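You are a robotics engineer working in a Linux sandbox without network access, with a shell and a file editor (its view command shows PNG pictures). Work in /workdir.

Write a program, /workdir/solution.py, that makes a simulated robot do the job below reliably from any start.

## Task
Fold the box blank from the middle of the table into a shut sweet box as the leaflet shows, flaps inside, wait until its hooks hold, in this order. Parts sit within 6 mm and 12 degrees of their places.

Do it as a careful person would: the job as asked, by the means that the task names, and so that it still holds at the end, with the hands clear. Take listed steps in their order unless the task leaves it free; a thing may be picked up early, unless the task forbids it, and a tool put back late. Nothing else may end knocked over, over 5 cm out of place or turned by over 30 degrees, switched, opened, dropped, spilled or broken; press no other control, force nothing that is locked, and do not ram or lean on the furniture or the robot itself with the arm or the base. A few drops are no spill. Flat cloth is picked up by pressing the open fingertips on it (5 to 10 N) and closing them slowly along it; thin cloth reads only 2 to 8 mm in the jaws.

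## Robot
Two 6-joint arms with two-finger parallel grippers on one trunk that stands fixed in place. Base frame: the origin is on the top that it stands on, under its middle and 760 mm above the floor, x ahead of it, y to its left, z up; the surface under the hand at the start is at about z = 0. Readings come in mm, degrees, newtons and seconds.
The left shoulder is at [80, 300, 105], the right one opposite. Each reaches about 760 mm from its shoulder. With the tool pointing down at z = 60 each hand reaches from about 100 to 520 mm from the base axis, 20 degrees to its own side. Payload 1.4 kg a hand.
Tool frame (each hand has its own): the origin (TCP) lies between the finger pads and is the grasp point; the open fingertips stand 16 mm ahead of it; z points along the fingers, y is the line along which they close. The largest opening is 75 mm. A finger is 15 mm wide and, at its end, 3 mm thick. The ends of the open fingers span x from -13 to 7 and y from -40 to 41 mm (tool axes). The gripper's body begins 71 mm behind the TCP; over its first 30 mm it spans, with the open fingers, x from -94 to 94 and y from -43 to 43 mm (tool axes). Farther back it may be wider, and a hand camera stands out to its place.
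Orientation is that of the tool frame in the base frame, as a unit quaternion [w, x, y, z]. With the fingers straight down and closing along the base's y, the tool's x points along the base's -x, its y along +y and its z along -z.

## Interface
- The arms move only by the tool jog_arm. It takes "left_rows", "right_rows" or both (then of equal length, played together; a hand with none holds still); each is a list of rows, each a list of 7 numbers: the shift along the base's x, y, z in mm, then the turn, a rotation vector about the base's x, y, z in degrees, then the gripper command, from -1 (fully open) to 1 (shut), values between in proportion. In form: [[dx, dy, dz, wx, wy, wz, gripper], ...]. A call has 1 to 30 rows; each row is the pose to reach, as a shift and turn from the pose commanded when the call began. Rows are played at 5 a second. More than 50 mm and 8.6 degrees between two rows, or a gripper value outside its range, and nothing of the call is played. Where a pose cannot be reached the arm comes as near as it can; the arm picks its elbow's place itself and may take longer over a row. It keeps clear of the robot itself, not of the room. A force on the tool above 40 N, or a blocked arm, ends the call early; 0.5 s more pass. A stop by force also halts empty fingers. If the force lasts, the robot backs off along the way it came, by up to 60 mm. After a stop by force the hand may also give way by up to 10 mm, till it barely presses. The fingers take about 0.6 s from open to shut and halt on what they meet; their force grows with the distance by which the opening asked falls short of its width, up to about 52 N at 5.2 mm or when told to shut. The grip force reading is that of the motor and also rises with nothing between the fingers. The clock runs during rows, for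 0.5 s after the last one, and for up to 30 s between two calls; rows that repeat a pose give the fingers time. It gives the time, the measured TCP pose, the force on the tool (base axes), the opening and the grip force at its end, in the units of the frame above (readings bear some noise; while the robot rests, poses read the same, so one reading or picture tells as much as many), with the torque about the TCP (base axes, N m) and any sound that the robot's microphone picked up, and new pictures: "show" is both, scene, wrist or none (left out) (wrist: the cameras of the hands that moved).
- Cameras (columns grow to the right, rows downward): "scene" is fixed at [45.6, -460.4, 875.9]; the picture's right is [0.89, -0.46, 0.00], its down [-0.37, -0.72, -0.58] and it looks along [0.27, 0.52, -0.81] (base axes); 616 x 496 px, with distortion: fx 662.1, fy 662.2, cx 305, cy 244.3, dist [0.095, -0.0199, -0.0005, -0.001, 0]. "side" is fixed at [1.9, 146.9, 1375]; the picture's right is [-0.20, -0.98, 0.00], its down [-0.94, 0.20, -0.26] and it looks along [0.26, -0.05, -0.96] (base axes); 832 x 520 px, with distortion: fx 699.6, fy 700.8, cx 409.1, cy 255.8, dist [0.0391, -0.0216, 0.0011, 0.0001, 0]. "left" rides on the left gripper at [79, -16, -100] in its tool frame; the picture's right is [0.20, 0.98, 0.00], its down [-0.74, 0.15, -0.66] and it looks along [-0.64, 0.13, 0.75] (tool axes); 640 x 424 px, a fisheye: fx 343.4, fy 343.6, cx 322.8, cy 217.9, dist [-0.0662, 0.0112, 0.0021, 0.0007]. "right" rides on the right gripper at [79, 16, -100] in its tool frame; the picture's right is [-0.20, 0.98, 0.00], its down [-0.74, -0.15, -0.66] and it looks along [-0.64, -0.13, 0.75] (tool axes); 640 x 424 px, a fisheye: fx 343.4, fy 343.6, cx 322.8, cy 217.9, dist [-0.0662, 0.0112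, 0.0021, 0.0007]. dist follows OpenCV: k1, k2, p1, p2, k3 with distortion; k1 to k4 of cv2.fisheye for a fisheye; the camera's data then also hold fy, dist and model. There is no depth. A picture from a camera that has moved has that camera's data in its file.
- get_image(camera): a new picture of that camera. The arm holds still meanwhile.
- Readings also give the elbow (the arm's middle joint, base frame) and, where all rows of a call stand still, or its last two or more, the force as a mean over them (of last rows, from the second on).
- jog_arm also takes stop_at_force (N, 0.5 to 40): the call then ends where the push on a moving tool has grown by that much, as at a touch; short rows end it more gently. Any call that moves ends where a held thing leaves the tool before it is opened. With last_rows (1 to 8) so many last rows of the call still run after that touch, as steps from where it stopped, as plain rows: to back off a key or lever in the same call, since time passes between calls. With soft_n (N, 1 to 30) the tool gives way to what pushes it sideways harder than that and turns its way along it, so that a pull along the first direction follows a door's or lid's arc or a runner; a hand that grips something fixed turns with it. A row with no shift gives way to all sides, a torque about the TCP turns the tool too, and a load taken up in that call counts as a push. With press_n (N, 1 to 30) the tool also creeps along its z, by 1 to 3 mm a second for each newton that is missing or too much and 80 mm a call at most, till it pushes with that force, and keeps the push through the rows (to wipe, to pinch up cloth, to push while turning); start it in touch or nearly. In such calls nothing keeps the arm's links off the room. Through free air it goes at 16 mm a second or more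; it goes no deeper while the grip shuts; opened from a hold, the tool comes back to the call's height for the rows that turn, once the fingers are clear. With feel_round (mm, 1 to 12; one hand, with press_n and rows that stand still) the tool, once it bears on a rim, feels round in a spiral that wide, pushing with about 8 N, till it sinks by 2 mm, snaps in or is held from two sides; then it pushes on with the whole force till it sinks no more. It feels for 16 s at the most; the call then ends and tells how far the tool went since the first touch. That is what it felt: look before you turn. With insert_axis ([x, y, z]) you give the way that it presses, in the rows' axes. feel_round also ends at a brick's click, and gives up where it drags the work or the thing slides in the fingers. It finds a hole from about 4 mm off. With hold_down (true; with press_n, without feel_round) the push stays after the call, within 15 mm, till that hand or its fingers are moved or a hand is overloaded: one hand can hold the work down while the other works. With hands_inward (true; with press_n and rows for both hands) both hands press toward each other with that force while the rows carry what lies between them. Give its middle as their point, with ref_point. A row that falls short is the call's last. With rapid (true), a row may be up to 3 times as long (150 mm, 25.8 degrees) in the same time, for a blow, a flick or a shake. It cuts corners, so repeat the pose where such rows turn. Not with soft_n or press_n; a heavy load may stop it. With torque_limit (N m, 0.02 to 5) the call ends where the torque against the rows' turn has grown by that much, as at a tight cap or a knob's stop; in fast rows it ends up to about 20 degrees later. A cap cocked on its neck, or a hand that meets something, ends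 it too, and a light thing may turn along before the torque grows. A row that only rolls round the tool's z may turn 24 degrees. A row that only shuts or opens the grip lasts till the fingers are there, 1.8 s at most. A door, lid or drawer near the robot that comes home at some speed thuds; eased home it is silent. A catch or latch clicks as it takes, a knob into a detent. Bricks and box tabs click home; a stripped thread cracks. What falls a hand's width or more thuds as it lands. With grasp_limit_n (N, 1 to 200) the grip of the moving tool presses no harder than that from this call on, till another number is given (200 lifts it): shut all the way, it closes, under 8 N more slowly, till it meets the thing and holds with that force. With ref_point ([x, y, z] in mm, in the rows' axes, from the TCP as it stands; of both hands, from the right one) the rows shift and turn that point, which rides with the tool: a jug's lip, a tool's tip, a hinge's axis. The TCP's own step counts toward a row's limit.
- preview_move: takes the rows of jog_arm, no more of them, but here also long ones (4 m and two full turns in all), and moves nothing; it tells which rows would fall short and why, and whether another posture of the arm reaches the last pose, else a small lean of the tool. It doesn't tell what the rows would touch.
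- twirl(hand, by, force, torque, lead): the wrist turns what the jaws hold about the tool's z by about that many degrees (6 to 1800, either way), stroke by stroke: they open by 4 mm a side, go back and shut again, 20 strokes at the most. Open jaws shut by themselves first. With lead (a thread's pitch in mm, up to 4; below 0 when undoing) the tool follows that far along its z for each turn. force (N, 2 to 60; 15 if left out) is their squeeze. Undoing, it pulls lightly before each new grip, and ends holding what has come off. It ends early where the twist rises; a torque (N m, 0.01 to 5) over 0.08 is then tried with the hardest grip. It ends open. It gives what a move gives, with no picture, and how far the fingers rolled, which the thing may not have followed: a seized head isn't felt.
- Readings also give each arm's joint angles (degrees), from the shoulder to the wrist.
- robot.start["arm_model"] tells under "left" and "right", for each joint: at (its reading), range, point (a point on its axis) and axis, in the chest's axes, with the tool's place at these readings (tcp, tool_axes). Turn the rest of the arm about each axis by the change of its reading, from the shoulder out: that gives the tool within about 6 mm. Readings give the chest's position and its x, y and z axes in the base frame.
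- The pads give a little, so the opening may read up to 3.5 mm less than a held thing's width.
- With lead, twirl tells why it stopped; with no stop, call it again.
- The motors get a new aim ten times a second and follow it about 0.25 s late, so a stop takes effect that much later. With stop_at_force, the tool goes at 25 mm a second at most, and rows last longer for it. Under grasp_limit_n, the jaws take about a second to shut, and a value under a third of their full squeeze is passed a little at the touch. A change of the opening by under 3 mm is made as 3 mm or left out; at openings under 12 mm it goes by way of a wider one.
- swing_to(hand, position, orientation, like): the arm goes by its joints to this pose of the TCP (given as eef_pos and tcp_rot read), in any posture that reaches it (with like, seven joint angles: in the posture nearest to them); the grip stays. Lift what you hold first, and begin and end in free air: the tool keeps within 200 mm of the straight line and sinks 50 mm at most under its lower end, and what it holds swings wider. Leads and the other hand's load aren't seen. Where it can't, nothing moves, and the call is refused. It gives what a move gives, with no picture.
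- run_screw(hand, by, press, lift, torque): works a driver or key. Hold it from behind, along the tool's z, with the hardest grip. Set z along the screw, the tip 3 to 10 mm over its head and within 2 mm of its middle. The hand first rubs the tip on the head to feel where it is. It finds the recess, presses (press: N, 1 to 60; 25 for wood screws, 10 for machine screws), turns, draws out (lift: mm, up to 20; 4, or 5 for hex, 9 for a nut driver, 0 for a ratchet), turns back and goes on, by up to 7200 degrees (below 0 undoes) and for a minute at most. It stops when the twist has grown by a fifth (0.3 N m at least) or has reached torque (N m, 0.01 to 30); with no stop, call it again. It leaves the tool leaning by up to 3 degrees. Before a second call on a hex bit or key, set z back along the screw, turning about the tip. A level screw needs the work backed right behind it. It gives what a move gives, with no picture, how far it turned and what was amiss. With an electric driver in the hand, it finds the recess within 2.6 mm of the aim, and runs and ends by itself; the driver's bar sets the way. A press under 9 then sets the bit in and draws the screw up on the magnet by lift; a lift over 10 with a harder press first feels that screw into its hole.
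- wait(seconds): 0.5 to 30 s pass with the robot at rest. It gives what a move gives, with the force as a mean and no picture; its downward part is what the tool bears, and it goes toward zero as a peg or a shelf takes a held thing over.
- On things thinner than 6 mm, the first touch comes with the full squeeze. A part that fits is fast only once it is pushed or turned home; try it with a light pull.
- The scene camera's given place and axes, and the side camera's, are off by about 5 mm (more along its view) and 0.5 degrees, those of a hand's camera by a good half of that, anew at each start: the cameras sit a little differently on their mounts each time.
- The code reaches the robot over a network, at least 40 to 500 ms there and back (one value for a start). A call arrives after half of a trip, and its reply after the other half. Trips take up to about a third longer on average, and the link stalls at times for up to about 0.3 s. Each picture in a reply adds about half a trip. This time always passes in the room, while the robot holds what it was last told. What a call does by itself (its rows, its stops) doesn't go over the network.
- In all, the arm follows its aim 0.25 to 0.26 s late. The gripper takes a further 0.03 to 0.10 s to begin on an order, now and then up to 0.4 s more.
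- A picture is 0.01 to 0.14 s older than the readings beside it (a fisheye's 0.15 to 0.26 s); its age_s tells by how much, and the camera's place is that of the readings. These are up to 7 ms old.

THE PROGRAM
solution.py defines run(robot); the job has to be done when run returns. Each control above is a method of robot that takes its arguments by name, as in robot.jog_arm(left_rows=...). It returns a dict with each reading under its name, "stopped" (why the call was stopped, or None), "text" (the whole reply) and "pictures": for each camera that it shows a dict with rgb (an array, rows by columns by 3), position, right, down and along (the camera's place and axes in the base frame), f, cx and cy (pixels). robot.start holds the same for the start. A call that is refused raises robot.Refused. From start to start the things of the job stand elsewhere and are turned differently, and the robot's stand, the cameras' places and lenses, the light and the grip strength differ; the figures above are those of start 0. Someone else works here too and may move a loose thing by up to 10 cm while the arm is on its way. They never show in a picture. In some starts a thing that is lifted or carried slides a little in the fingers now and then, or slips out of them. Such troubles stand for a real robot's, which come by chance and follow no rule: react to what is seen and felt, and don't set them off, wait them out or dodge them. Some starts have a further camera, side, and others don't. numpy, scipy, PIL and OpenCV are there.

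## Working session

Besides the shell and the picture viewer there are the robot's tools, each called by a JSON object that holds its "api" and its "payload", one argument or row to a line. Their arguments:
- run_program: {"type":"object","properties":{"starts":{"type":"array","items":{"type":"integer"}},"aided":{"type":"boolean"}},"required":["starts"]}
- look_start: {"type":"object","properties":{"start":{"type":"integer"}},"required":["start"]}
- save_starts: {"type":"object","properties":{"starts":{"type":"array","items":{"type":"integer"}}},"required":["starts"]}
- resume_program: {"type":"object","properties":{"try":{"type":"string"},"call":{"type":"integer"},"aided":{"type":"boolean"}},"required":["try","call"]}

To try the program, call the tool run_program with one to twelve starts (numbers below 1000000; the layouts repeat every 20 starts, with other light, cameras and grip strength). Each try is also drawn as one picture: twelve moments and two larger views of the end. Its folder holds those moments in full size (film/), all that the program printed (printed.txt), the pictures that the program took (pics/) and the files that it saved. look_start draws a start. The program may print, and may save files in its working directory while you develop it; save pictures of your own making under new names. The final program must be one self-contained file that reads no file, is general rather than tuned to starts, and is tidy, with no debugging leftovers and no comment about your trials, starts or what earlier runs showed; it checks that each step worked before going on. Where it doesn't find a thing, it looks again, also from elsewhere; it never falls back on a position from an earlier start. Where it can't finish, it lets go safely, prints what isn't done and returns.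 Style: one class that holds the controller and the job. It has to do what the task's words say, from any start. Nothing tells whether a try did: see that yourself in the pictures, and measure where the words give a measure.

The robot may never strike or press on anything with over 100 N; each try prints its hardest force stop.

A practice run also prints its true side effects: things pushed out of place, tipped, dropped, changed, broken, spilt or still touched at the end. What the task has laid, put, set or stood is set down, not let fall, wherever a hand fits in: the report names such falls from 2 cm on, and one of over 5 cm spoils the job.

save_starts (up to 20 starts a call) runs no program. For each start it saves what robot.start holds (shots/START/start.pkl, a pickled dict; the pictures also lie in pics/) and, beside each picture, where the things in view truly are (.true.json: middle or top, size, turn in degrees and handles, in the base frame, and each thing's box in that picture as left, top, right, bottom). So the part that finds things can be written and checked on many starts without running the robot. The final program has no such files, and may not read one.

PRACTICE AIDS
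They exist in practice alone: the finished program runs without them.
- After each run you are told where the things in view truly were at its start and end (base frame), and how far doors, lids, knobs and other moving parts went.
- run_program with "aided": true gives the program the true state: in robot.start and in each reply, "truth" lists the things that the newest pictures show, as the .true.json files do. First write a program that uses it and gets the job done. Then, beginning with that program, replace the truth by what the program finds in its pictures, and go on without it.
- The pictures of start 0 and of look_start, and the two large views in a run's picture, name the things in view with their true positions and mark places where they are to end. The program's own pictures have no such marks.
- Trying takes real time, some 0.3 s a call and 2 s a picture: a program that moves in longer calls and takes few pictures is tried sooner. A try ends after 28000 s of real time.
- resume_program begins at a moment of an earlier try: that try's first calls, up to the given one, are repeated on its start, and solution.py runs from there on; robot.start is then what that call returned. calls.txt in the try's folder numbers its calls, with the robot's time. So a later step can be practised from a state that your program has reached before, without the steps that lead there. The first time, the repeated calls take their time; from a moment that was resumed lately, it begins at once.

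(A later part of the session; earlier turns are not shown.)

```bash
cd /workdir; sed -n 420,830p dev/sol.py
```

```text
        if len(k) < 2:
            return None
        X, p, n, along, scale, kind = X[k], p[k], n[k], along[k], scale[k], EDGE_KIND[k]
        within, beyond, farther = np.isfinite(first_hit(T, rays(cam, np.vstack(
            [p + n * o for o in (-3, 2.5, min(reach, 6) + 1)])))).reshape(3, -1)
        outline = within & ~beyond & ~farther & (kind != SLIT)
        fold = ~within & beyond & farther & (kind == CREASE)
        across = np.arange(-reach - 3, reach + 3.5)
        grid = (p[:, None, None] + n[:, None, None] * across[None, :, None, None]
                + (along * np.clip(1.4 * scale, 1, 3.5)[:, None])[:, None, None] * np.linspace(-1, 1, 5)[:, None])

        def profile(image):
            a = sample(image, grid.reshape(len(k), -1, 2)).reshape(len(k), -1, 5).mean(2)
            return {d: a[:, 3 + d:len(across) - 3 + d] for d in range(-3, 4)}

        c, light, free = profile(view['card']), profile(view['light']), profile(view['free'])
        colours = [profile(colour) for colour in view['colours']]
        jump = np.sqrt(sum((a[-1] - a[1]) ** 2 for a in colours))
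        jump /= np.maximum(cv2.dilate(jump, np.ones((1, 5))), sum(a[-3] + a[3] for a in colours) / 75 + 1.2)
        step = 5 * jump * np.clip((c[-2] + c[-3] - c[2] - c[3]) / 2, -0.7, 0.7)
        ridge = light[0] - (light[-2] + light[2] + light[-3] + light[3]) / 4
        sharp = abs(light[-1] - light[1])
        on_card = (np.minimum(c[-3], c[3]) > 0.25) & (within & beyond)[:, None]
        inner = np.choose(kind[:, None], [np.maximum(1.5 * ridge - 0.5 * sharp, sharp) / 0.04,
                                          np.maximum(2.2 * ridge - 0.5 * sharp, 0.8 * sharp) / 0.03, -ridge / 0.03])
        score = np.select([outline[:, None], fold[:, None], on_card], [step, -step, inner])
        score = np.maximum(score, 0) * (np.minimum(free[-3], free[3]) > 0.9)
        return dict(k=k, X=X, p=p, n=n, scale=scale, outline=outline | fold, inner=within & beyond, score=score)

    def find_edges(self, view, T, reach):
        """Adds how far from its expected place each edge point is seen, and a weight."""
        m = self.edge_scores(view, T, reach)
        if m:
            S, across = m['score'], np.arange(-reach, reach + 0.5)
            peak = np.zeros(S.shape, bool)
            peak[:, 1:-1] = (S[:, 1:-1] >= S[:, :-2]) & (S[:, 1:-1] > S[:, 2:])
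            j = (np.minimum(S, 2.5 + 0.1 * S) * peak * np.exp(-(across / reach) ** 2)).argmax(1)
            i, j = np.arange(len(S)), np.clip(j, 1, len(across) - 2)
            a, b, c = S[i, j - 1], S[i, j], S[i, j + 1]
            m['offset'] = across[j] + np.clip(0.5 * (a - c) / np.minimum(a - 2 * b + c, -1e-6), -0.5, 0.5)
            m['weight'] = (np.where(m['outline'], 1, 0.7 if reach <= 6 else 0.25)
                           * (peak[i, j] & (b > 1)) * np.minimum(m['scale'], 1))
        return m

    def linearise(self, views, x, reach):
        """Rows d(offset)/d(state, each camera's own wobble), offsets and weights."""
        panels = panel_frames(self.box_frame(x), x[ANGLES])
        box = ([twist(e, x[3:6]) for e in np.eye(3)] + [shift(e) for e in np.eye(3)]
               + [twist(F[:3, :3] @ a, carry(F, p)) for F, a, p in zip(panels, AXIS, HINGE)])
        out = []
        for i, view in enumerate(views):
            C, motion = self.camera(view, x)
            pivot, own = carry(C, [0, 0, 130]), slice(STATE + 6 * i, STATE + 6 * i + 6)
            C = frame(p=x[own][3:]) @ turn_about(pivot, x[own][:3]) @ C
            m = view['edges'] = self.find_edges(view, inv(C) @ panels, reach)
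            view['panels'] = inv(C) @ panels
            if not m:
                continue
            g = np.stack([((project(view['cam'], m['X'] + 0.01 * e) - m['p']) * m['n']).sum(1) / 0.01
                          for e in np.eye(3)], 1) @ C[:3, :3].T
            h = np.hstack([np.cross(carry(C, m['X']), g), g])
            J = np.zeros((len(h), len(x)))
            J[:, :STATE] = -h @ motion.T
            J[:, :ANGLES.stop] = h @ np.array(box).T
            J[:, ANGLES] *= CARRIED_BY[EDGE_PANEL[m['k']]]
            J[:, own] = -h @ np.array([twist(e, pivot) for e in np.eye(3)] + [shift(e) for e in np.eye(3)]).T
            out.append((J, m['offset'], m['weight']))
        return [np.concatenate(part) for part in zip(*out)]

    def fit(self, start, reaches):
        """The state that fits the views best, and its covariance."""
        views, wobble = self.views, np.zeros(6 * len(self.views))
        prior, x = np.r_[self.prior[0], wobble], np.r_[start, wobble]
        known = np.diag(np.r_[np.zeros(STATE), np.tile([0.3] * 3 + [0.9] * 3, len(views)) ** -2.0])
        known[:STATE, :STATE] = np.linalg.inv(self.prior[1])
        for reach in reaches:
            rows = self.linearise(views, x, reach)
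            if not rows:
                return self.prior
            (J, offset, weight), spread, step = rows, max(reach / 4, 1), np.zeros(len(x))
            for widen in (2.5, 1, 1, 1, 1, 1):
                w = weight / (1 + ((offset - J @ step) / (widen * spread)) ** 2) ** 2 / (2 * spread) ** 2
                H = J.T @ (J * w[:, None]) + known
                step = np.linalg.solve(H, J.T @ (w * offset) - known @ (x - prior))
            x += step
        self.linearise(views, x, 4)
        return x[:STATE], np.linalg.inv(H)[:STATE, :STATE]

    def likeness(self, view, T):
        """How well panels at the frames T (camera axes) explain a view: by what they cover, and by their edges."""
        cover = np.zeros_like(view['free'])
        for F, border in zip(T, BORDER):
            cv2.fillPoly(cover, [project(view['cam'], carry(F, border)).round().astype(np.int32)], 1)
        merit = view['evidence'][cover > 0].sum() * 0.01 * (np.linalg.norm(T[0, :3, 3]) / 300) ** 2
        m = self.edge_scores(view, T, 2)
        if m:
            merit += ((np.clip(m['score'].max(1), 0, 2) - 0.8) * np.minimum(m['scale'], 1)
                      * np.where(m['outline'], 1, 0.5 * m['inner'])).sum()
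        return merit

    def scan_angles(self, x):
        """Tries each doubtful crease over its range and keeps the angle that explains the views best."""
        x = x.copy()
        angles, expected = x[ANGLES], self.prior[0][ANGLES]
        for i, spread in enumerate(np.sqrt(np.diag(self.prior[1])[ANGLES])):
            if spread < 4:
                continue
            trials = np.unique(np.clip([angles[i], *np.arange(-3 * spread, 3 * spread, 3.5) + expected[i]], *SPAN[i]))
            merits = []
            for angles[i] in trials:
                merits.append(sum(self.likeness(view, panel_frames(view['panels'][0], angles)) for view in self.views)
                              - ((angles[i] - expected[i]) / spread) ** 2)
            angles[i] = trials[np.argmax(merits)]
        return x

    def absorb(self, views, start=None):
        """Updates the state from new views; gives the share of the edges that is seen where it should be."""
        if not self.views:
            self.prior = self.x.copy(), self.P.copy()
        self.views += views
        x, _ = self.fit(self.x if start is None else start, (20, 14, 10, 7, 5))
        self.x, self.P = self.fit(self.scan_angles(x), (7, 5, 4, 4))
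        self.x[ANGLES] = np.clip(self.x[ANGLES], *SPAN.T)
        found = [((m['weight'] > 0) & (abs(m['offset']) < 2))[m['outline'] | m['inner'] & (EDGE_KIND[m['k']] != SLIT)]
                 for m in (view['edges'] for view in views) if m]
        return sum(f.sum() for f in found) / (10 + sum(map(len, found)))

    def search(self, view, span, turns):
        """Where the box's shadow on the table, as the camera casts it, best covers card: (score, yaw, x, y)."""
        C, cell, size = self.camera(view, self.x)[0], 3.0, 100
        count = size + round(span / cell)
        axis = np.arange(-count, count + 1) * cell
        X = carry(inv(C), np.dstack([*np.meshgrid(self.x[3] + axis, self.x[4] + axis), np.zeros((len(axis),) * 2)]))
        px = project(view['cam'], X)
        evidence = sample(view['evidence'], px) * (X[..., 2] > 0.3 * np.linalg.norm(X, axis=2))
        places, best = axis[size:-size], (0.0, *self.x[2:5])
        for yaw in self.x[2] + np.array(turns):
            shadow = np.zeros((2 * size + 1,) * 2, np.uint8)
            for F, outline in zip(panel_frames(frame(rot([0, 0, yaw]), self.x[3:6]), self.x[ANGLES]), OUTLINE):
                ray = carry(F, np.c_[outline, np.zeros(len(outline))]) - C[:3, 3]
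                ground = C[:2, 3] + ray[:, :2] * C[2, 3] / np.maximum(-ray[:, 2:], 10)
                cv2.fillPoly(shadow, [((ground - self.x[3:5]) / cell + size).round().astype(np.int32)], 1)
            inner, outer = cv2.erode(shadow, np.ones((11, 11))), cv2.dilate(shadow, np.ones((11, 11)))
            template = (2.0 * shadow - 0.7 * inner - outer).astype(np.float32)
            score = cv2.matchTemplate(evidence, template, cv2.TM_CCORR)
            row, column = np.unravel_index(score.argmax(), score.shape)
            best = max(best, (score.max(), yaw, self.x[3] + places[column], self.x[4] + places[row]))
        return best

    def rough_state(self, views):
        """The likeliest state in which each view shows the box where a search of that view finds it."""
        to_place = np.zeros((3, 6))
        to_place[0, 2] = np.degrees(1)
        to_place[1:] = np.array([np.r_[np.cross(self.x[3:6], e), e] for e in np.eye(3)[:2]])
        J = np.vstack([-to_place @ self.camera(view, self.x)[1].T for view in views])
        J[:, 2:5] = np.tile(np.eye(3), (len(views), 1))
        miss = np.concatenate([self.search(view, 70, range(-15, 16, 3))[1:] - self.x[2:5] for view in views])
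        return self.x + self.P @ J.T @ np.linalg.solve(J @ self.P @ J.T + np.diag([2, 9, 9] * len(views)), miss)

    def new_views(self, cameras):
        self.call('wait', seconds=0.5)
        return [self.make_view(name, self.call('get_image', camera=name)['pictures'][name]) for name in cameras]

    @contextlib.contextmanager
    def tentatively(self):
        """Takes back what was learnt if a halt follows."""
        before = self.x.copy(), self.P.copy(), []
        try:
            yield
        except Halt:
            self.x, self.P, self.views = before
            raise

    def measure(self, views, start=None):
        """Measures the box in these views; halts if it is not about where it should be."""
        with self.tentatively():
            if self.absorb(views, start) < 0.44:
                raise Halt('the box is not seen where it should be')

    def look(self, *hands):
        self.measure(self.new_views(hands))

    def confirm(self, **least):
        for name, angle in least.items():
            if self.angle(name) < angle:
                raise Halt(f'the crease "{name}" is seen at {self.angle(name):.0f} degrees only')

    # ------------------------------------------------------------ moving

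    def call(self, tool, **arguments):
        try:
            reply = getattr(self.robot, tool)(**arguments)
        except self.robot.Refused as refusal:
            raise Halt(f'a call was refused: {refusal}') from refusal
        self.now.update(reply)
        return reply

    def aimed(self, hand):
        return self.true_chain(hand, self.aim[hand])[0]

    def play(self, steps, hold=0):
        """Plays steps, for each hand a list of (joints, opening), and stays for hold more rows."""
        steps = {hand: s + s[-1:] * (hold + max(map(len, steps.values())) - len(s)) for hand, s in steps.items()}
        for first in range(0, max(map(len, steps.values())), 30):
            rows = {}
            for hand, s in steps.items():
                A = self.chain(hand, self.aim[hand])[0] @ inv(TIP)
                poses = [(self.chain(hand, q)[0] @ inv(TIP), w) for q, w in s[first:first + 30]]
                rows[hand + '_rows'] = [np.r_[T[:3, 3] - A[:3, 3], rotvec(T[:3, :3] @ A[:3, :3].T),
                                              np.clip(1 - 2 * w / OPEN, -1, 1)].tolist() for T, w in poses]
            reply = self.call('jog_arm', show='none', **rows)
            for hand, s in steps.items():
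                self.aim[hand], self.width[hand] = s[first:first + 30][-1]
            if reply['stopped'] or 'out of reach' in reply['text']:
                self.aim.update({hand: self.joints(hand) for hand in steps})
                raise Halt(reply['stopped']) if reply['stopped'] else FellShort('an arm fell short of its way')

    def move(self, paths, speed=12, turn=6, hold=0):
        """Takes the hands through their way points (frame, opening) in straight lines, at speed mm a row."""
        paths = {hand: [(self.aimed(hand), self.width[hand])] + list(path) for hand, path in paths.items()}
        steps = {hand: [(self.aim[hand], self.width[hand])] for hand in paths}
        for k in range(1, max(map(len, paths.values()))):
            legs = {hand: (*path[min(k, len(path)) - 1], *path[min(k, len(path) - 1)]) for hand, path in paths.items()}
            count = max(int(np.ceil(max(np.linalg.norm(B[:3, 3] - A[:3, 3]) / speed, abs(b - a) / (2 * speed), 1,
                                        np.linalg.norm(rotvec(B[:3, :3] @ A[:3, :3].T)) / turn)))
                        for A, a, B, b in legs.values())
            for (hand, (A, a, B, b)), f in itertools.product(legs.items(), np.arange(1, count + 1) / count):
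                T = frame(rot(f * rotvec(B[:3, :3] @ A[:3, :3].T)) @ A[:3, :3], A[:3, 3] + f * (B[:3, 3] - A[:3, 3]))
                q = self.solve(hand, T, steps[hand][-1][0])
                if q is None:
                    raise Halt(f'the {hand} hand cannot reach {T[:3, 3].round()}')
                steps[hand].append((q, a + f * (b - a)))
        self.play({hand: s[1:] for hand, s in steps.items()}, hold)

    def room(self, hand, q):
        """How far a posture is from the joints' ends (degrees) and from the robot's body (thirds of mm)."""
        if q is None:
            return -1
        T, points, _ = self.chain(hand, q)
        low, high = self.model[hand]['range'].T
        eye, wrist = carry(T, [[89, 0, -127], [-44, 0, -140]])
        trunk = np.linalg.norm(np.vstack([points[3:], eye, wrist])[:, :2], axis=1).min() - 75
        own_arm = np.linalg.norm(eye - np.vstack([np.linspace(points[0], points[1], 3),
                                                  np.linspace(points[1], points[2], 9)]), axis=1).min() - 85
        return min((q - low).min(), (high - q).min(), trunk / 3, own_arm / 3)

    def body(self, hand, q, width):
        """Convex parts of a hand (the first nine) and of its camera and arm, as points in the base frame."""
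        T, points, _ = self.true_chain(hand, q)
        eye, wrist = carry(T, [[89, 18 * SIDE[hand], -127], [-44, 0, -135]])
        links = [*points, wrist]
        return ([carry(T, h) for h in hand_hulls(width)]
                + [np.vstack([eye + 22 * BALL, carry(T, [0, 0, -130]) + 10 * BALL])]
                + [np.vstack([a + 40 * BALL, b + 40 * BALL]) for a, b in zip(links, links[1:])])

    def risk_gauge(self, hand, width, shyness=1):
        """A function that tells how near a posture comes to the box, the other arm and the room; 0 if far."""
        shape = np.vstack([filled(hull) for hull in hand_hulls(width)])
        shape = shape[np.unique((shape / 12).round(), axis=0, return_index=True)[1]]
        box = KDTree(np.vstack(list(map(carry, panel_frames(self.box, self.x[ANGLES]), GRID))))
        parts = self.body(OTHER[hand], self.aim[OTHER[hand]], self.width[OTHER[hand]])
        other = KDTree(np.vstack(list(map(filled, parts))))

        def risk(q):
            T, points, _ = self.true_chain(hand, q)
            eye, wrist = carry(T, [[89, 18 * SIDE[hand], -127], [-44, 0, -135]])
            arm = np.linspace(points[2:], [*points[3:], wrist], 6).reshape(-1, 3)
            spots = np.vstack([carry(T, shape), eye, arm])
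            radii = np.r_[np.full(len(shape), 3), 22, np.full(len(arm), 38)]
            gaps = [*(things.query(spots, distance_upper_bound=100)[0] for things in (other, box)),
                    spots[:, 2] + 10, np.maximum(FAR - spots[:, 0], spots[:, 2] - 260) + 12]
            gaps = np.r_[(np.array(gaps) - radii).min(1), 10 + 5 * self.room(hand, q)]
            return (np.maximum(25 - gaps, 0) ** 3).sum() / 80 + shyness * max(55 - gaps[0], 0) ** 2 / 40

        return risk

    def route(self, hand, goal, risk):
        """Joint stations up to goal: a short way through scattered postures that keeps clear of things."""
        ends, chance = [self.aim[hand], goal], np.random.default_rng(0)
        near = [self.solve(hand, raised(back_off(self.true_chain(hand, q)[0], back), up), q)
                for q, back, up in itertools.product(ends, (0, 50, 110), (0, 70))]
        posts = ends + [q for q in near if q is not None]
        for a, b in chance.integers(len(posts), size=(80, 2)):
            between = posts[a] + chance.random() * (posts[b] - posts[a])
            posts.append(between + chance.normal([-8, -4, -12, 8, 0, 0], [12, 5, 10, 10, 10, 10]))
        posts = np.array(ends + [q for q in posts[2:] if self.room(hand, q) > 1])
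        risks = np.array([risk(q) for q in posts])
        cost = abs(posts[:, None] - posts).max(2) + 10 + (risks[:, None] + risks) / 2
        tried, best = set(), (np.inf, [1, 0])
        while len(tried) < 150:
            before, way = dijkstra(cost, indices=0, return_predecessors=True)[1], [1]
            while way[-1]:
                way.append(before[way[-1]])
            legs = {(min(leg), max(leg)) for leg in zip(way, way[1:])}
            for a, b in legs - tried:
                count = 3 + int(abs(posts[a] - posts[b]).max() / 5)
                cost[[a, b], [b, a]] += sum(map(risk, np.linspace(posts[a], posts[b], count)[1:-1]))
            best = min(best, (sum(cost[leg] for leg in legs), way))
            if legs <= tried:
                break
            tried |= legs
        return list(posts[best[1][-2::-1]])

    def joint_rows(self, hand, start, end):
        """Postures from start to end that are less than a row apart."""
        marks = [self.chain(hand, q)[0] for q in np.linspace(start, end, 25)]
        count = 24 * max(max(np.linalg.norm(B[:3, 3] - A[:3, 3]) / 36,
                             np.linalg.norm(rotvec(B[:3, :3] @ A[:3, :3].T)) / 8) for A, B in zip(marks, marks[1:]))
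        return list(np.linspace(start, end, 2 + int(count))[1:])

    def travel(self, hand, T, width=OPEN):
        """Takes a hand through free air to the frame T; farther from the other arm if that is in the way."""
        goal = self.solve(hand, T)
        if goal is None:
            raise Halt(f'the {hand} hand cannot reach {T[:3, 3].round()}')
        for shyness in (1, 5, 25):
            stations = self.route(hand, goal, self.risk_gauge(hand, max(width, self.width[hand]), shyness))
            way = [q for leg in zip([self.aim[hand]] + stations, stations) for q in self.joint_rows(hand, *leg)]
            with contextlib.suppress(FellShort):
                return self.play({hand: list(zip(way, np.linspace(self.width[hand], width, len(way) + 1)[1:]))})
        raise Halt(f'the {hand} hand finds no way to {T[:3, 3].round()}')

    # ------------------------------------------------------------ places at the box

    @property
    def level(self):
        return on_table(*self.x[2:5])

    def at(self, hand, tip, z, x):
        """A fingertip frame from box axes, in which +u is the hand's own end."""
        mirror = np.array([SIDE[hand], 1, 1])
        return self.level @ tool_frame(mirror * tip, mirror * z, mirror * x)

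    def leaning(self, hand, tip, heading, lean):
        """Fingers that point down, leaning toward the lid (heading 0) or toward the other end (90)."""
        ahead, up = np.array([-sin(heading), cos(heading), 0]), np.array([0, 0, 1])
        return self.at(hand, tip, sin(lean) * ahead - cos(lean) * up, -cos(lean) * ahead - sin(lean) * up)

    def gripping(self, grip, **angles):
        """Where a grip (a panel and the fingertip frame on the flat blank) is, with creases at these angles."""
        A = [angles.get(name, self.angle(name)) for name in PANELS]
        return panel_frames(raised(self.level, CARD_Z), A)[PANEL[grip[0]]] @ grip[1]

    @staticmethod
    def flap_grip(hand, flap, u, v, lean):
        """A grip from the hand's own end on a flap there; lean turns the fingers toward the lid's edge."""
        s = SIDE[hand]
        return flap + END[hand], tool_frame([s * u, v, 0], [-s * cos(lean), sin(lean), 0], [0, -1, 0])

    @staticmethod
    def front_grip(hand, u=35, lean=45, camera=1):
        """A grip on the front wall, with the camera toward the hand's own end (1) or the other (-1)."""
        s = SIDE[hand]
        return 'front', tool_frame([s * u, -80, 0], [-s * sin(lean), cos(lean), 0], [s * camera, 0, 0])

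    @staticmethod
    def viewpoint(target, heading, lean, distance):
        """The fingertip frame at which a hand's camera looks at target."""
        R = rot([0, 0, heading])
        T = tool_frame([0, 0, 0], R @ [sin(lean), 0, -cos(lean)], R @ [-cos(lean), 0, -sin(lean)])
        return frame(p=target - carry(T, [79, 0, -116] + distance * unit([-0.55, 0, 0.83]))) @ T

    def reaches(self, hand, *poses):
        return all(self.room(hand, self.solve(hand, T)) > 3 for T in poses)

    # ------------------------------------------------------------ handling

    def take(self, grips, lift=0, width=28, up=35, cameras=None):
        """Pinches panels after a close look; lift raises them by some degrees, so that a finger fits below."""
        def poses():
            return {hand: self.gripping(g, **{g[0]: self.angle(g[0]) + lift}) for hand, g in grips.items()}

        for hand, T in poses().items():
            self.travel(hand, raised(back_off(T, 45 if up else 60), up))
        self.look(*cameras or grips)
        self.move({hand: [(back_off(T, 35), width), (T, width)] for hand, T in poses().items()}, speed=14)
        self.move({hand: [(T, 0)] for hand, T in poses().items()}, hold=2)
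        self.expect(2, **{name: self.angle(name) + lift for name, _ in grips.values()})

    def swing(self, grips, down=0, **to):
        """Turns creases to these angles with the pinching hands, which press the box down by so many mm."""
        start = {name: self.angle(name) for name in to}
        count = 1 + int(max(abs(to[name] - start[name]) for name in to) / 12)
        way = [{name: start[name] + f * (to[name] - start[name]) for name in to} for f in np.linspace(0, 1, count + 1)]
        self.move({hand: [(raised(self.gripping(grip, **angles), -down), 0) for angles in way[1:]]
                   for hand, grip in grips.items()}, turn=7)
        self.expect(2, **to)

    def let_go(self, *hands, back=45, up=35):
        paths = {}
        for hand in hands:
            T, width = self.aimed(hand), max(self.width[hand], 24)
            paths[hand] = [(T, width)] * 3 + [(back_off(T, back), width), (raised(back_off(T, back), up), OPEN)]
        self.move(paths, speed=18)
        self.disturb(2, 1.5, 1, 1)

    def park(self, hand):
        self.travel(hand, tool_frame([400, -330 * SIDE[hand], 135], [0.15, 0, -1], [-1, 0, 0]))

    def withdraw(self):
        """Lets go of whatever is held, as far as the arms allow, and parks both hands."""
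        for hand in HANDS:
            with contextlib.suppress(Halt):
                self.move({hand: [(self.aimed(hand), max(self.width[hand], 24))]}, hold=3)
                self.let_go(hand)
        for hand in HANDS:
            with contextlib.suppress(Halt):
                self.park(hand)
                self.call('wait', seconds=1)
                if np.linalg.norm((self.pose(hand) - self.aimed(hand))[:3, 3]) > 3:
                    self.aim[hand] = self.joints(hand)
```

```bash
cd /workdir; sed -n 830,1240p dev/sol.py
```

```text
                    self.aim[hand] = self.joints(hand)

    # ------------------------------------------------------------ finding and placing the box

    def overlook(self, hand, heading):
        """Takes a hand's camera to where it sees the whole box from about this heading."""
        middle = [0, 60, 0] if self.angle('back') < 45 else [0, 0, 58 + 52 * cos(self.angle('lid'))]
        target, risk = carry(self.level, middle) - [0, 60 * SIDE[hand], 0], self.risk_gauge(hand, OPEN)
        for less, lean, distance in itertools.product((0, 25, 50), (8, 20, 35), (300, 275)):
            T = self.viewpoint(target, SIDE[hand] * (heading - less), lean, distance)
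            if self.reaches(hand, T) and risk(self.solve(hand, T)) < 8:
                return self.travel(hand, T)
        self.park(hand)

    def views_around(self):
        views = []
        for heading in (40, 85):
            for hand in HANDS:
                self.overlook(hand, heading)
            views += self.new_views(HANDS)
        return views

    def shapes(self):
        """The ways in which the back wall and the lid may stand by now."""
        upright = [dict(back=90, lid=lid) for lid in range(0, 91 if self.done >= 3 else 1, 15)]
        return upright if self.done else [dict(back=back, lid=0) for back in (0, 30, 60)] + upright

    def spot(self, view):
        """Searches a view for the box in any shape, first far and wide, then round the place found."""
        wide = (150, range(-120, 121, 6)) if self.done else (220, range(-180, 180, 6))
        for span, turns in (wide, (60, range(-12, 13, 3))):
            found = []
            for shape in self.shapes():
                self.expect(3, **shape)
                found.append((self.search(view, span, turns), shape))
            (score, *place), shape = max(found, key=lambda finding: finding[0])
            if score < 300:
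                raise Halt(f'the {view["name"]} camera does not show the box')
            for index, spread, value in zip((2, 3, 4), (5, 15, 15), place):
                self.loosen(index, spread, value)
        self.expect(3, **shape)
        self.disturb(0, 0)

    def recognise(self, views, loose):
        """Measures the box, whose place is roughly known and whose loose creases may stand anyhow."""
        x, P, tried = self.x, self.P, []
        for shape in self.shapes():
            self.x, self.P = x.copy(), P.copy()
            self.expect(3, **{name: self.angle(name) for name in loose} | shape)
            self.absorb(views, self.rough_state(views))
            tried.append((sum(self.likeness(view, view['panels']) for view in views), self.x, shape))
        _, start, shape = max(tried, key=lambda trial: trial[0])
        self.x, self.P = x, P
        self.expect(25, **{name: shape.get(name, self.angle(name)) for name in loose})
        self.measure(views, start)

    def find(self, results):
        """Finds the box and sees how many steps are done; results are the least angles that each step leaves."""
        for least in results[self.done:]:
            self.expect(3, **{name: min(self.angle(name), angle - 12) for name, angle in least.items()})
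        hooked = {name: 90 for least in results[:min(self.done, 3)] for name in least}
        self.expect(1, **hooked)
        self.disturb(15, 5)
        # Without a camera to spot it first, the box is looked for where it was seen last.
        for camera in ('scene', None, 'right', 'left') if self.seen else ('scene', 'right', 'left'):
            with contextlib.suppress(Halt), self.tentatively():
                if camera in HANDS:
                    self.overlook(camera, 40)
                if camera:
                    self.spot(*self.new_views([camera]))
                self.recognise(self.views_around(), [name for name in list(PANELS)[1:] if name not in hooked])
                break
        else:
            raise Halt('no camera shows the box')
        self.seen = True
        self.done = next(i for i, least in enumerate(results) if (i >= self.done and not least)
                         or any(self.angle(name) < angle for name, angle in least.items()))

    def way_home(self):
        """Motions that carry the box home, turning it before it comes near the trunk; none if it is there."""
        turn = (HOME[0] - self.x[2] + 180) % 360 - 180
        if abs(turn) < 4 and np.linalg.norm(HOME[1:] - self.x[3:5]) < 12:
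            return []
        start, end = carry(self.level, [0, 68, 0]), carry(on_table(*HOME), [0, 68, 0])
        return [frame(p=(end - start) * [f ** (1 + abs(turn) / 50), f, 0]) @ turn_about(start, [0, 0, turn * f])
                for f in np.linspace(0, 1, 2 + int(max(abs(turn) / 6, np.linalg.norm(end - start) / 15)))]

    def carrying_range(self, hand, grip, way):
        """How many steps of the way a hand can carry the box by this grip and still let go, and how easily."""
        low, high = (self.gripping(grip, **{grip[0]: angle}) for angle in self.carrying_angles(grip[0]))
        rooms = (self.room(hand, self.solve(hand, M @ high)) for M in way)
        rooms = list(itertools.takewhile(lambda room: room > 5, rooms))
        stops = [i for i, M in enumerate(way[:len(rooms)])
                 if self.reaches(hand, M @ low, M @ back_off(low, 45), raised(M @ back_off(low, 45), 35))]
        return (stops[-1], min(rooms[:stops[-1] + 1])) if 0 in stops else (0, 0)

    def carrying_angles(self, wall):
        """The angles at which a wall is taken and let go, and at which it is held on the way."""
        rest = self.angle(wall)
        return (rest, rest) if rest > 75 else (rest + 9, max(rest + 9, 68))

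    def carry_along(self, way):
        """Carries the box by a wall as far along the way as one hand gets with one grip."""
        styles = (45, 1), (35, 1), (25, 1), (0, 1), (0, -1), (-25, -1)
        fronts = [(hand, self.front_grip(hand, 0, *style)) for hand in HANDS for style in styles]
        ends = [(hand, self.flap_grip(hand, 'end', 116, 0, lean)) for hand in HANDS for lean in (0, 30)]
        for choices in (fronts, ends):
            (last, _), hand, grip = max(((self.carrying_range(*choice, way), *choice) for choice in choices),
                                        key=lambda choice: choice[0])
            if last:
                break
        else:
            raise Halt('no hand reaches a wall to carry it by')
        wall, start = grip[0], self.level
        rest, (low, high) = self.angle(wall), self.carrying_angles(wall)
        self.park(OTHER[hand])
        self.take({hand: grip}, low - rest, 24)
        self.swing({hand: grip}, **{wall: high})
        T, mend = self.aimed(hand), start @ inv(self.level)
        self.move({hand: [(raised(M @ frame(rot(f * rotvec(mend[:3, :3])), f * mend[:3, 3]) @ T, 3), 0)
                          for M, f in zip(way, np.linspace(0, 1, last + 1))]}, speed=25, turn=8)
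        end = way[last] @ start
        self.x[2:5] = rotvec(end[:3, :3])[2], *end[:2, 3]
        self.swing({hand: grip}, **{wall: low})
        self.let_go(hand)
        self.disturb(5, 3)
        self.expect(6, **{wall: rest})
        self.look(hand)

    def bring_home(self):
        for leg in range(4):
            way = self.way_home()
            if not way or self.angle('lid') > 20:
                return self.measure(self.views_around()) if leg else None
            self.carry_along(way)

    # ------------------------------------------------------------ the tray

    def raise_walls(self):
        """Folds up the end walls, the front and the back, and hooks the first tab while the back is held."""
        left = {'left': self.flap_grip('left', 'end', 116, -22, 38)}
        right = {'right': self.flap_grip('right', 'end', 116, 0, 0)}
        self.take(left | right, 11)
        self.swing(left | right, endL=91, endR=91)
        self.swing(right, endR=52)
        self.let_go('right')
        self.expect(6, endR=45)
        right = {'right': self.front_grip('right')}
        self.take(right, 8, 24)
        self.confirm(endL=80)
        self.swing(right, front=91)
        self.swing(right, front=55)
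        self.let_go('right')
        self.expect(6, front=53, endR=40, fhookR=3)
        self.raise_back()
        self.hook('left', 'bhookL')
        self.let_go('right', back=35, up=20)
        self.expect(4, back=90, lid=-5)
        self.look(*HANDS)
        self.confirm(back=80)

    def raise_back(self):
        """Lifts the lid by its side flap while the left hand pins the floor and holds its end wall up."""
        def pin(u, z):
            return self.leaning('left', [u, -15, z], 0, 30) @ frame(rot([-3, 0, 0])), 62

        right = {'right': self.flap_grip('right', 'side', 107, 150, 18)}
        self.take(right, max(11, 40 - self.angle('sideR')))
        self.move({'left': [(self.aimed('left'), 12)]}, hold=1)
        self.move({'left': [pin(62, 22), pin(61, 2)]}, speed=6)
        self.swing(right, back=45, sideR=35)
        # Halfway up, the wrist needs another hold; the flap rests in the barely open jaws meanwhile.
        right = {'right': self.flap_grip('right', 'side', 107, 150, -20)}
        self.move({'right': [(self.aimed('right'), 4)]}, hold=1)
        self.move({'right': [(self.gripping(right['right']), 4)]}, turn=7)
        self.move({'right': [(self.aimed('right'), 0)]}, hold=2)
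        self.swing(right, back=96, sideR=22, lid=-12)
        # Drawn forward and down, the back wall bears on the end wall's edge and the floor on the table.
        self.move({'right': [(frame(p=self.level[:3, :3] @ [0, -7, -6]) @ self.aimed('right'), 0)]})
        self.expect(2, back=90, endL=88)
        self.expect(6, lid=-6, sideR=22, endR=38, bhookR=2, bhookL=self.angle('bhookL') - 5)
        self.move({'left': [pin(63, 20), (self.leaning('left', [75, -15, 70], 0, 45), 62)]})
        self.disturb(7, 3, 1, 1)

    def hook(self, hand, tab):
        """Pinches a hook tab and its end wall together until the ear holds in its slit."""
        v, z, lean = (29, 27, 53) if tab.startswith('b') else (-25, 30, 30)

        def over(u, back=0):
            return self.leaning(hand, [u, v - back, z + max(2 * back - 40, 0)], 0, lean)

        def out():
            return [(over(97, 20), 70), (over(100, 42), 70)] if lean > 45 else [(back_off(over(98), 60), 70)]

        self.travel(hand, *out()[-1])
        self.look(hand)
        for _ in range(3):
            self.move({hand: out()[-2::-1] + [(over(97), 70)]}, speed=10)
            self.move({hand: [(over(89.7), 0)]}, speed=6, hold=6)
            self.move({hand: [(over(93), 60)] + out()})
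            self.disturb(2, 1, 1, 1)
            self.expect(15, **{tab: 88})
            self.look(hand)
            if self.angle(tab) > 72:
                return self.expect(1, **{tab: 89, 'end' + END[hand]: 90})
        raise Halt(f'the hook "{tab}" does not take')

    def straddle(self, hand, first, second, z):
        """Open fingers from the hand's own end with their tips at two points (u, v); and their opening."""
        first, second = np.r_[first, z], np.r_[second, z]
        out = np.cross(unit(first - second), [0, 0, 1])
        T = self.at(hand, (first + second) / 2, -sin(52) * out - [0, 0, cos(52)], out)
        return T @ frame(p=[3, 0, 0]), np.linalg.norm(first - second)

    def wipe_front_tab(self, hand):
        """One finger stands the end wall up and keeps it there while the other wipes the tab over it."""
        end, tab = 'end' + END[hand], 'fhook' + END[hand]
        if self.angle(end) < 80:
            self.move({hand: [self.straddle(hand, [137, -4], [152, -68], 21)]})
            self.move({hand: [self.straddle(hand, [91 + 49 * cos(a), -4], [106 + 49 * cos(a), -68], 49 * sin(a) - 14)
                              for a in (45, 60, 75, 90)]}, speed=6)
        else:
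            self.move({hand: [self.straddle(hand, [u, -4], [u + 14, -68], 35) for u in (120, 93)]})
        self.move({hand: [self.straddle(hand, [90, -6], second, 34)
                          for second in ([102, -55], [99, -45], [95, -36], [91, -30], [87, -27])]}, speed=4, hold=2)
        self.move({hand: [self.straddle(hand, [100, -6], [100, -27], 34),
                          self.straddle(hand, [140, -6], [150, -45], 60)]}, speed=10)
        self.disturb(2, 1, 1, 1)
        self.expect(3, **{end: 88})
        self.expect(15, **{tab: 58})

    def wipe_back_tab(self, hand):
        tab = 'bhook' + END[hand]

        def finger(angle, off=0, z=14):
            tip = [90.3 + 25 * cos(angle) + off * sin(angle), 61 - 25 * sin(angle) + off * cos(angle), z]
            return self.at(hand, tip, [-cos(30), 0, -sin(30)], [0, -1, 0])

        self.travel(hand, raised(back_off(finger(self.angle(tab), 10), 45), 20), 0)
        self.look(hand)
        rest = self.angle(tab)
        self.move({hand: [(back_off(finger(rest, 10), back), 0) for back in (18, 0)]})
        self.move({hand: [(finger(a), 0) for a in np.linspace(rest, 90, 6)] + [(finger(90, -2, 17), 0)]},
                  speed=5, hold=2)
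        self.move({hand: [(finger(90, 10), 0), (raised(back_off(finger(90, 10), 40), 20), 0)]}, speed=10)
        self.disturb(2, 1, 1, 1)
        self.expect(15, **{tab: 58})

    def hook_end(self, hand, *tabs):
        """Hooks tabs at one end while the other hand holds the front wall upright."""
        holder = {OTHER[hand]: self.front_grip(OTHER[hand])}
        self.travel(hand, *self.straddle(hand, [145, -4], [160, -68], 70))
        self.take(holder, 8 if self.angle('front') < 75 else 0, 24, cameras=HANDS)
        self.swing(holder, front=90.5)
        self.disturb(2, 1, 1, 1)
        self.expect(8, **{tabs[0]: self.angle(tabs[0])})
        self.look(hand)
        self.confirm(front=80)
        for tab in tabs:
            if self.angle(tab) < 40:
                (self.wipe_front_tab if tab.startswith('f') else self.wipe_back_tab)(hand)
            self.hook(hand, tab)
        self.let_go(OTHER[hand])

    # ------------------------------------------------------------ the lid

    def fold_corner_tab(self, hand):
        """Folds the tab at the hand's own end, with the other hand away: two wrists do not fit over the box."""
        tab, s = 'corner' + END[hand], SIDE[hand]
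        grip = {hand: (tab, tool_frame([s * 111, 225, 0], [-s * sin(12), -cos(12), 0], [s, 0, 0]))}
        self.park(OTHER[hand])
        self.expect(15 if hand == 'right' else 3, tuck=self.angle('tuck'))
        self.expect(15, **{tab: self.angle(tab)})
        self.take(grip, width=30, up=0)
        self.swing(grip, **{tab: 115})
        self.swing(grip, **{tab: 60})
        self.let_go(hand, up=10)
        self.expect(3, lid=self.angle('lid'), tuck=self.angle('tuck'))
        self.expect(12, **{tab: 55})
        self.look(hand)
        self.confirm(**{tab: 48})

    def fold_tuck_flap(self):
        grip = 'tuck', tool_frame([42, 224, 0], [-sin(55), -cos(55), 0], [cos(55), -sin(55), 0])
        self.travel('left', self.viewpoint(carry(self.level, [-20, 40, 120]), -70, 50, 290))
        self.take({'right': grip}, width=26, up=0)
        farthest = max((a for a in range(88, 105, 2) if self.reaches('right', raised(self.gripping(grip, tuck=a), -5))),
                       default=88)
        self.swing({'right': grip}, down=5, tuck=farthest)
        self.swing({'right': grip}, down=1, tuck=56)
        self.let_go('right', up=10)
        self.expect(4, lid=self.angle('lid'))
        self.expect(8, tuck=46, sideL=22, sideR=22, cornerL=58, cornerR=58)
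        self.look(*HANDS)
        self.confirm(tuck=37)

    def fold_side_flaps(self):
        """Squeezes both side flaps in and draws the lid forward by them, till the end walls keep them in."""
        def finger(hand, u, along, depth, heading, lid, down=0):
            T = self.leaning(hand, on_lid(u, along, depth, lid) - [0, 0, down], heading, 60 + max(lid, 0) / 7)
            return T @ frame(p=[0, -14 * SIDE[hand], 0]), 28

        def on_flap(hand, angle=None, out=0):
            a = self.angle('side' + END[hand]) if angle is None else angle
            return finger(hand, 90 + 37 * cos(a) + out, 72 - a / 20, 37 * sin(a) - 17, 12, self.angle('lid'))

        for hand in HANDS:
            self.travel(hand, *on_flap(hand, out=30))
        self.look(*HANDS)
        lid = self.angle('lid')
        self.move({hand: [on_flap(hand, out=8)] for hand in HANDS})
        self.move({hand: [on_flap(hand, a) for a in np.linspace(self.angle('side' + END[hand]), 85, 5)]
                   + [finger(hand, 86, 67, 20, 22, lid)] for hand in HANDS}, speed=4, hold=1)
        self.expect(3, sideL=90, sideR=90, cornerL=90, cornerR=90)
        self.move({hand: [finger(hand, 86, 67, 20, 28, a, min(3, (a - lid) / 4)) for a in np.linspace(lid, 56, 7)[1:]]
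                   for hand in HANDS}, speed=5)
        self.move({hand: [finger(hand, 98, 67, 20, 28, 56, 3), finger(hand, 135, 80, 20, 40, 40)]
                   for hand in HANDS}, speed=8)
        self.disturb(3, 2)
        self.expect(10, tuck=45, sideL=88, sideR=88)
        self.expect(15, lid=38)
        self.look(*HANDS)
        self.confirm(lid=20, sideL=78, sideR=78)

    def pusher(self, radius, angle, lean=52):
        """The shut right hand with its tip so far from the lid's hinge, where the lid would be at this angle."""
        return self.leaning('right', on_lid(0, radius, 0, angle), 55, lean), 0

    def measure_lid(self, **expected):
        self.disturb(4, 2)
        self.expect(1, sideL=88, sideR=88)
        self.expect(20, **expected)
        self.travel('right', *self.pusher(165, 63, 45))
        self.overlook('left', 85)
        self.look(*HANDS)

    def lower_lid(self):
        """Strokes the lid forward by its upper edge, and toward its hinge, so that the box does not tip."""
        start = min(self.angle('lid'), 58) - 14
        self.travel('right', *self.pusher(140, start))
        self.move({'right': [self.pusher(*point) for point in np.linspace([103, start], [94, 55], 6)]}, speed=6)
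        self.move({'right': [self.pusher(97, 46), self.pusher(140, 46)]})
        self.measure_lid(lid=60, tuck=self.angle('tuck'))
        self.confirm(lid=52)

    def tuck_in(self):
        """Pushes the tuck flap in behind the front wall, while the left hand keeps the box from sliding."""
        def backstop(v, z):
            return self.leaning('left', [25, v, z], 96, 15), 0

        pusher, angle = self.pusher, self.angle('lid') + self.angle('tuck') / 9
        self.travel('left', *backstop(92, 70))
        self.move({'left': [backstop(88, 8), backstop(72, 8)]})
        self.travel('right', *pusher(145, angle - 3))
        self.move({'right': [pusher(122, angle)]}, speed=6)
        self.move({'right': [pusher(radius, angle + 2) for radius in (114, 106, 96)],
                   'left': [backstop(v, 8) for v in (66, 63, 58)]}, speed=4, hold=1)
        self.move({'right': [pusher(96, a) for a in np.linspace(angle + 2, 87, 3)[1:]]}, speed=4, hold=1)
        self.move({'right': [pusher(116, 87), pusher(130, 82)], 'left': [backstop(70, 8), backstop(85, 12)]}, speed=8)
        self.move({'left': [backstop(92, 70)]})
        self.measure_lid(lid=78, tuck=85)
        self.confirm(lid=73, tuck=80)

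    def shut_lid(self):
        """Presses the lid home, waits with the hands off and sees that everything holds."""
        self.travel('right', *self.pusher(110, 61, 45))
        self.move({'right': [self.pusher(100, 74, 45), self.pusher(96, 91, 45)]}, speed=6, hold=3)
        self.move({'right': [self.pusher(98, 79, 45), self.pusher(133, 59, 45)]})
        self.park('right')
        self.disturb(4, 2)
        self.expect(20, lid=85, tuck=87, sideL=88, sideR=88, front=89, endL=90, endR=90)
        self.call('wait', seconds=5)
        self.measure(self.views_around())
        self.confirm(lid=86, tuck=58, sideL=64, sideR=64, front=80, endL=80, endR=80)
        for hand in HANDS:
            self.park(hand)
        self.call('wait', seconds=3)

    # ------------------------------------------------------------ the job

    def run(self):
        """Does the steps in their order. Each comes with the least angles that it leaves behind."""
        steps = [('raise the walls', self.raise_walls, dict(back=75, endL=75, bhookL=72)),
                 ('hook the left end', partial(self.hook_end, 'left', 'fhookL'), dict(front=75, fhookL=72)),
                 ('hook the right end', partial(self.hook_end, 'right', 'fhookR', 'bhookR'),
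                  dict(endR=75, fhookR=72, bhookR=72)),
                 ('fold the right corner tab', partial(self.fold_corner_tab, 'right'), {}),
                 ('fold the left corner tab', partial(self.fold_corner_tab, 'left'), {}),
                 ('fold the tuck flap', self.fold_tuck_flap, {}),
                 ('fold the side flaps', self.fold_side_flaps, dict(lid=20, sideL=64, sideR=64)),
                 ('lower the lid', self.lower_lid, dict(lid=52)),
                 ('tuck the lid in', self.tuck_in, dict(lid=73, tuck=70)),
                 ('shut the lid', self.shut_lid, {})]
        names, actions, results = zip(*steps)
        for _ in range(ATTEMPTS):
            try:
                self.find(results)
                self.bring_home()
                for action in actions[self.done:]:
                    action()
                    self.done += 1
                print('The box is folded and shut.')
                return
            except Halt as trouble:
                print(f'Could not {names[self.done]}: {trouble}.')
                self.withdraw()
        print('Not done:', ', '.join(names[self.done:]) + '.')


def run(robot):
    BoxFolder(robot).run()
```

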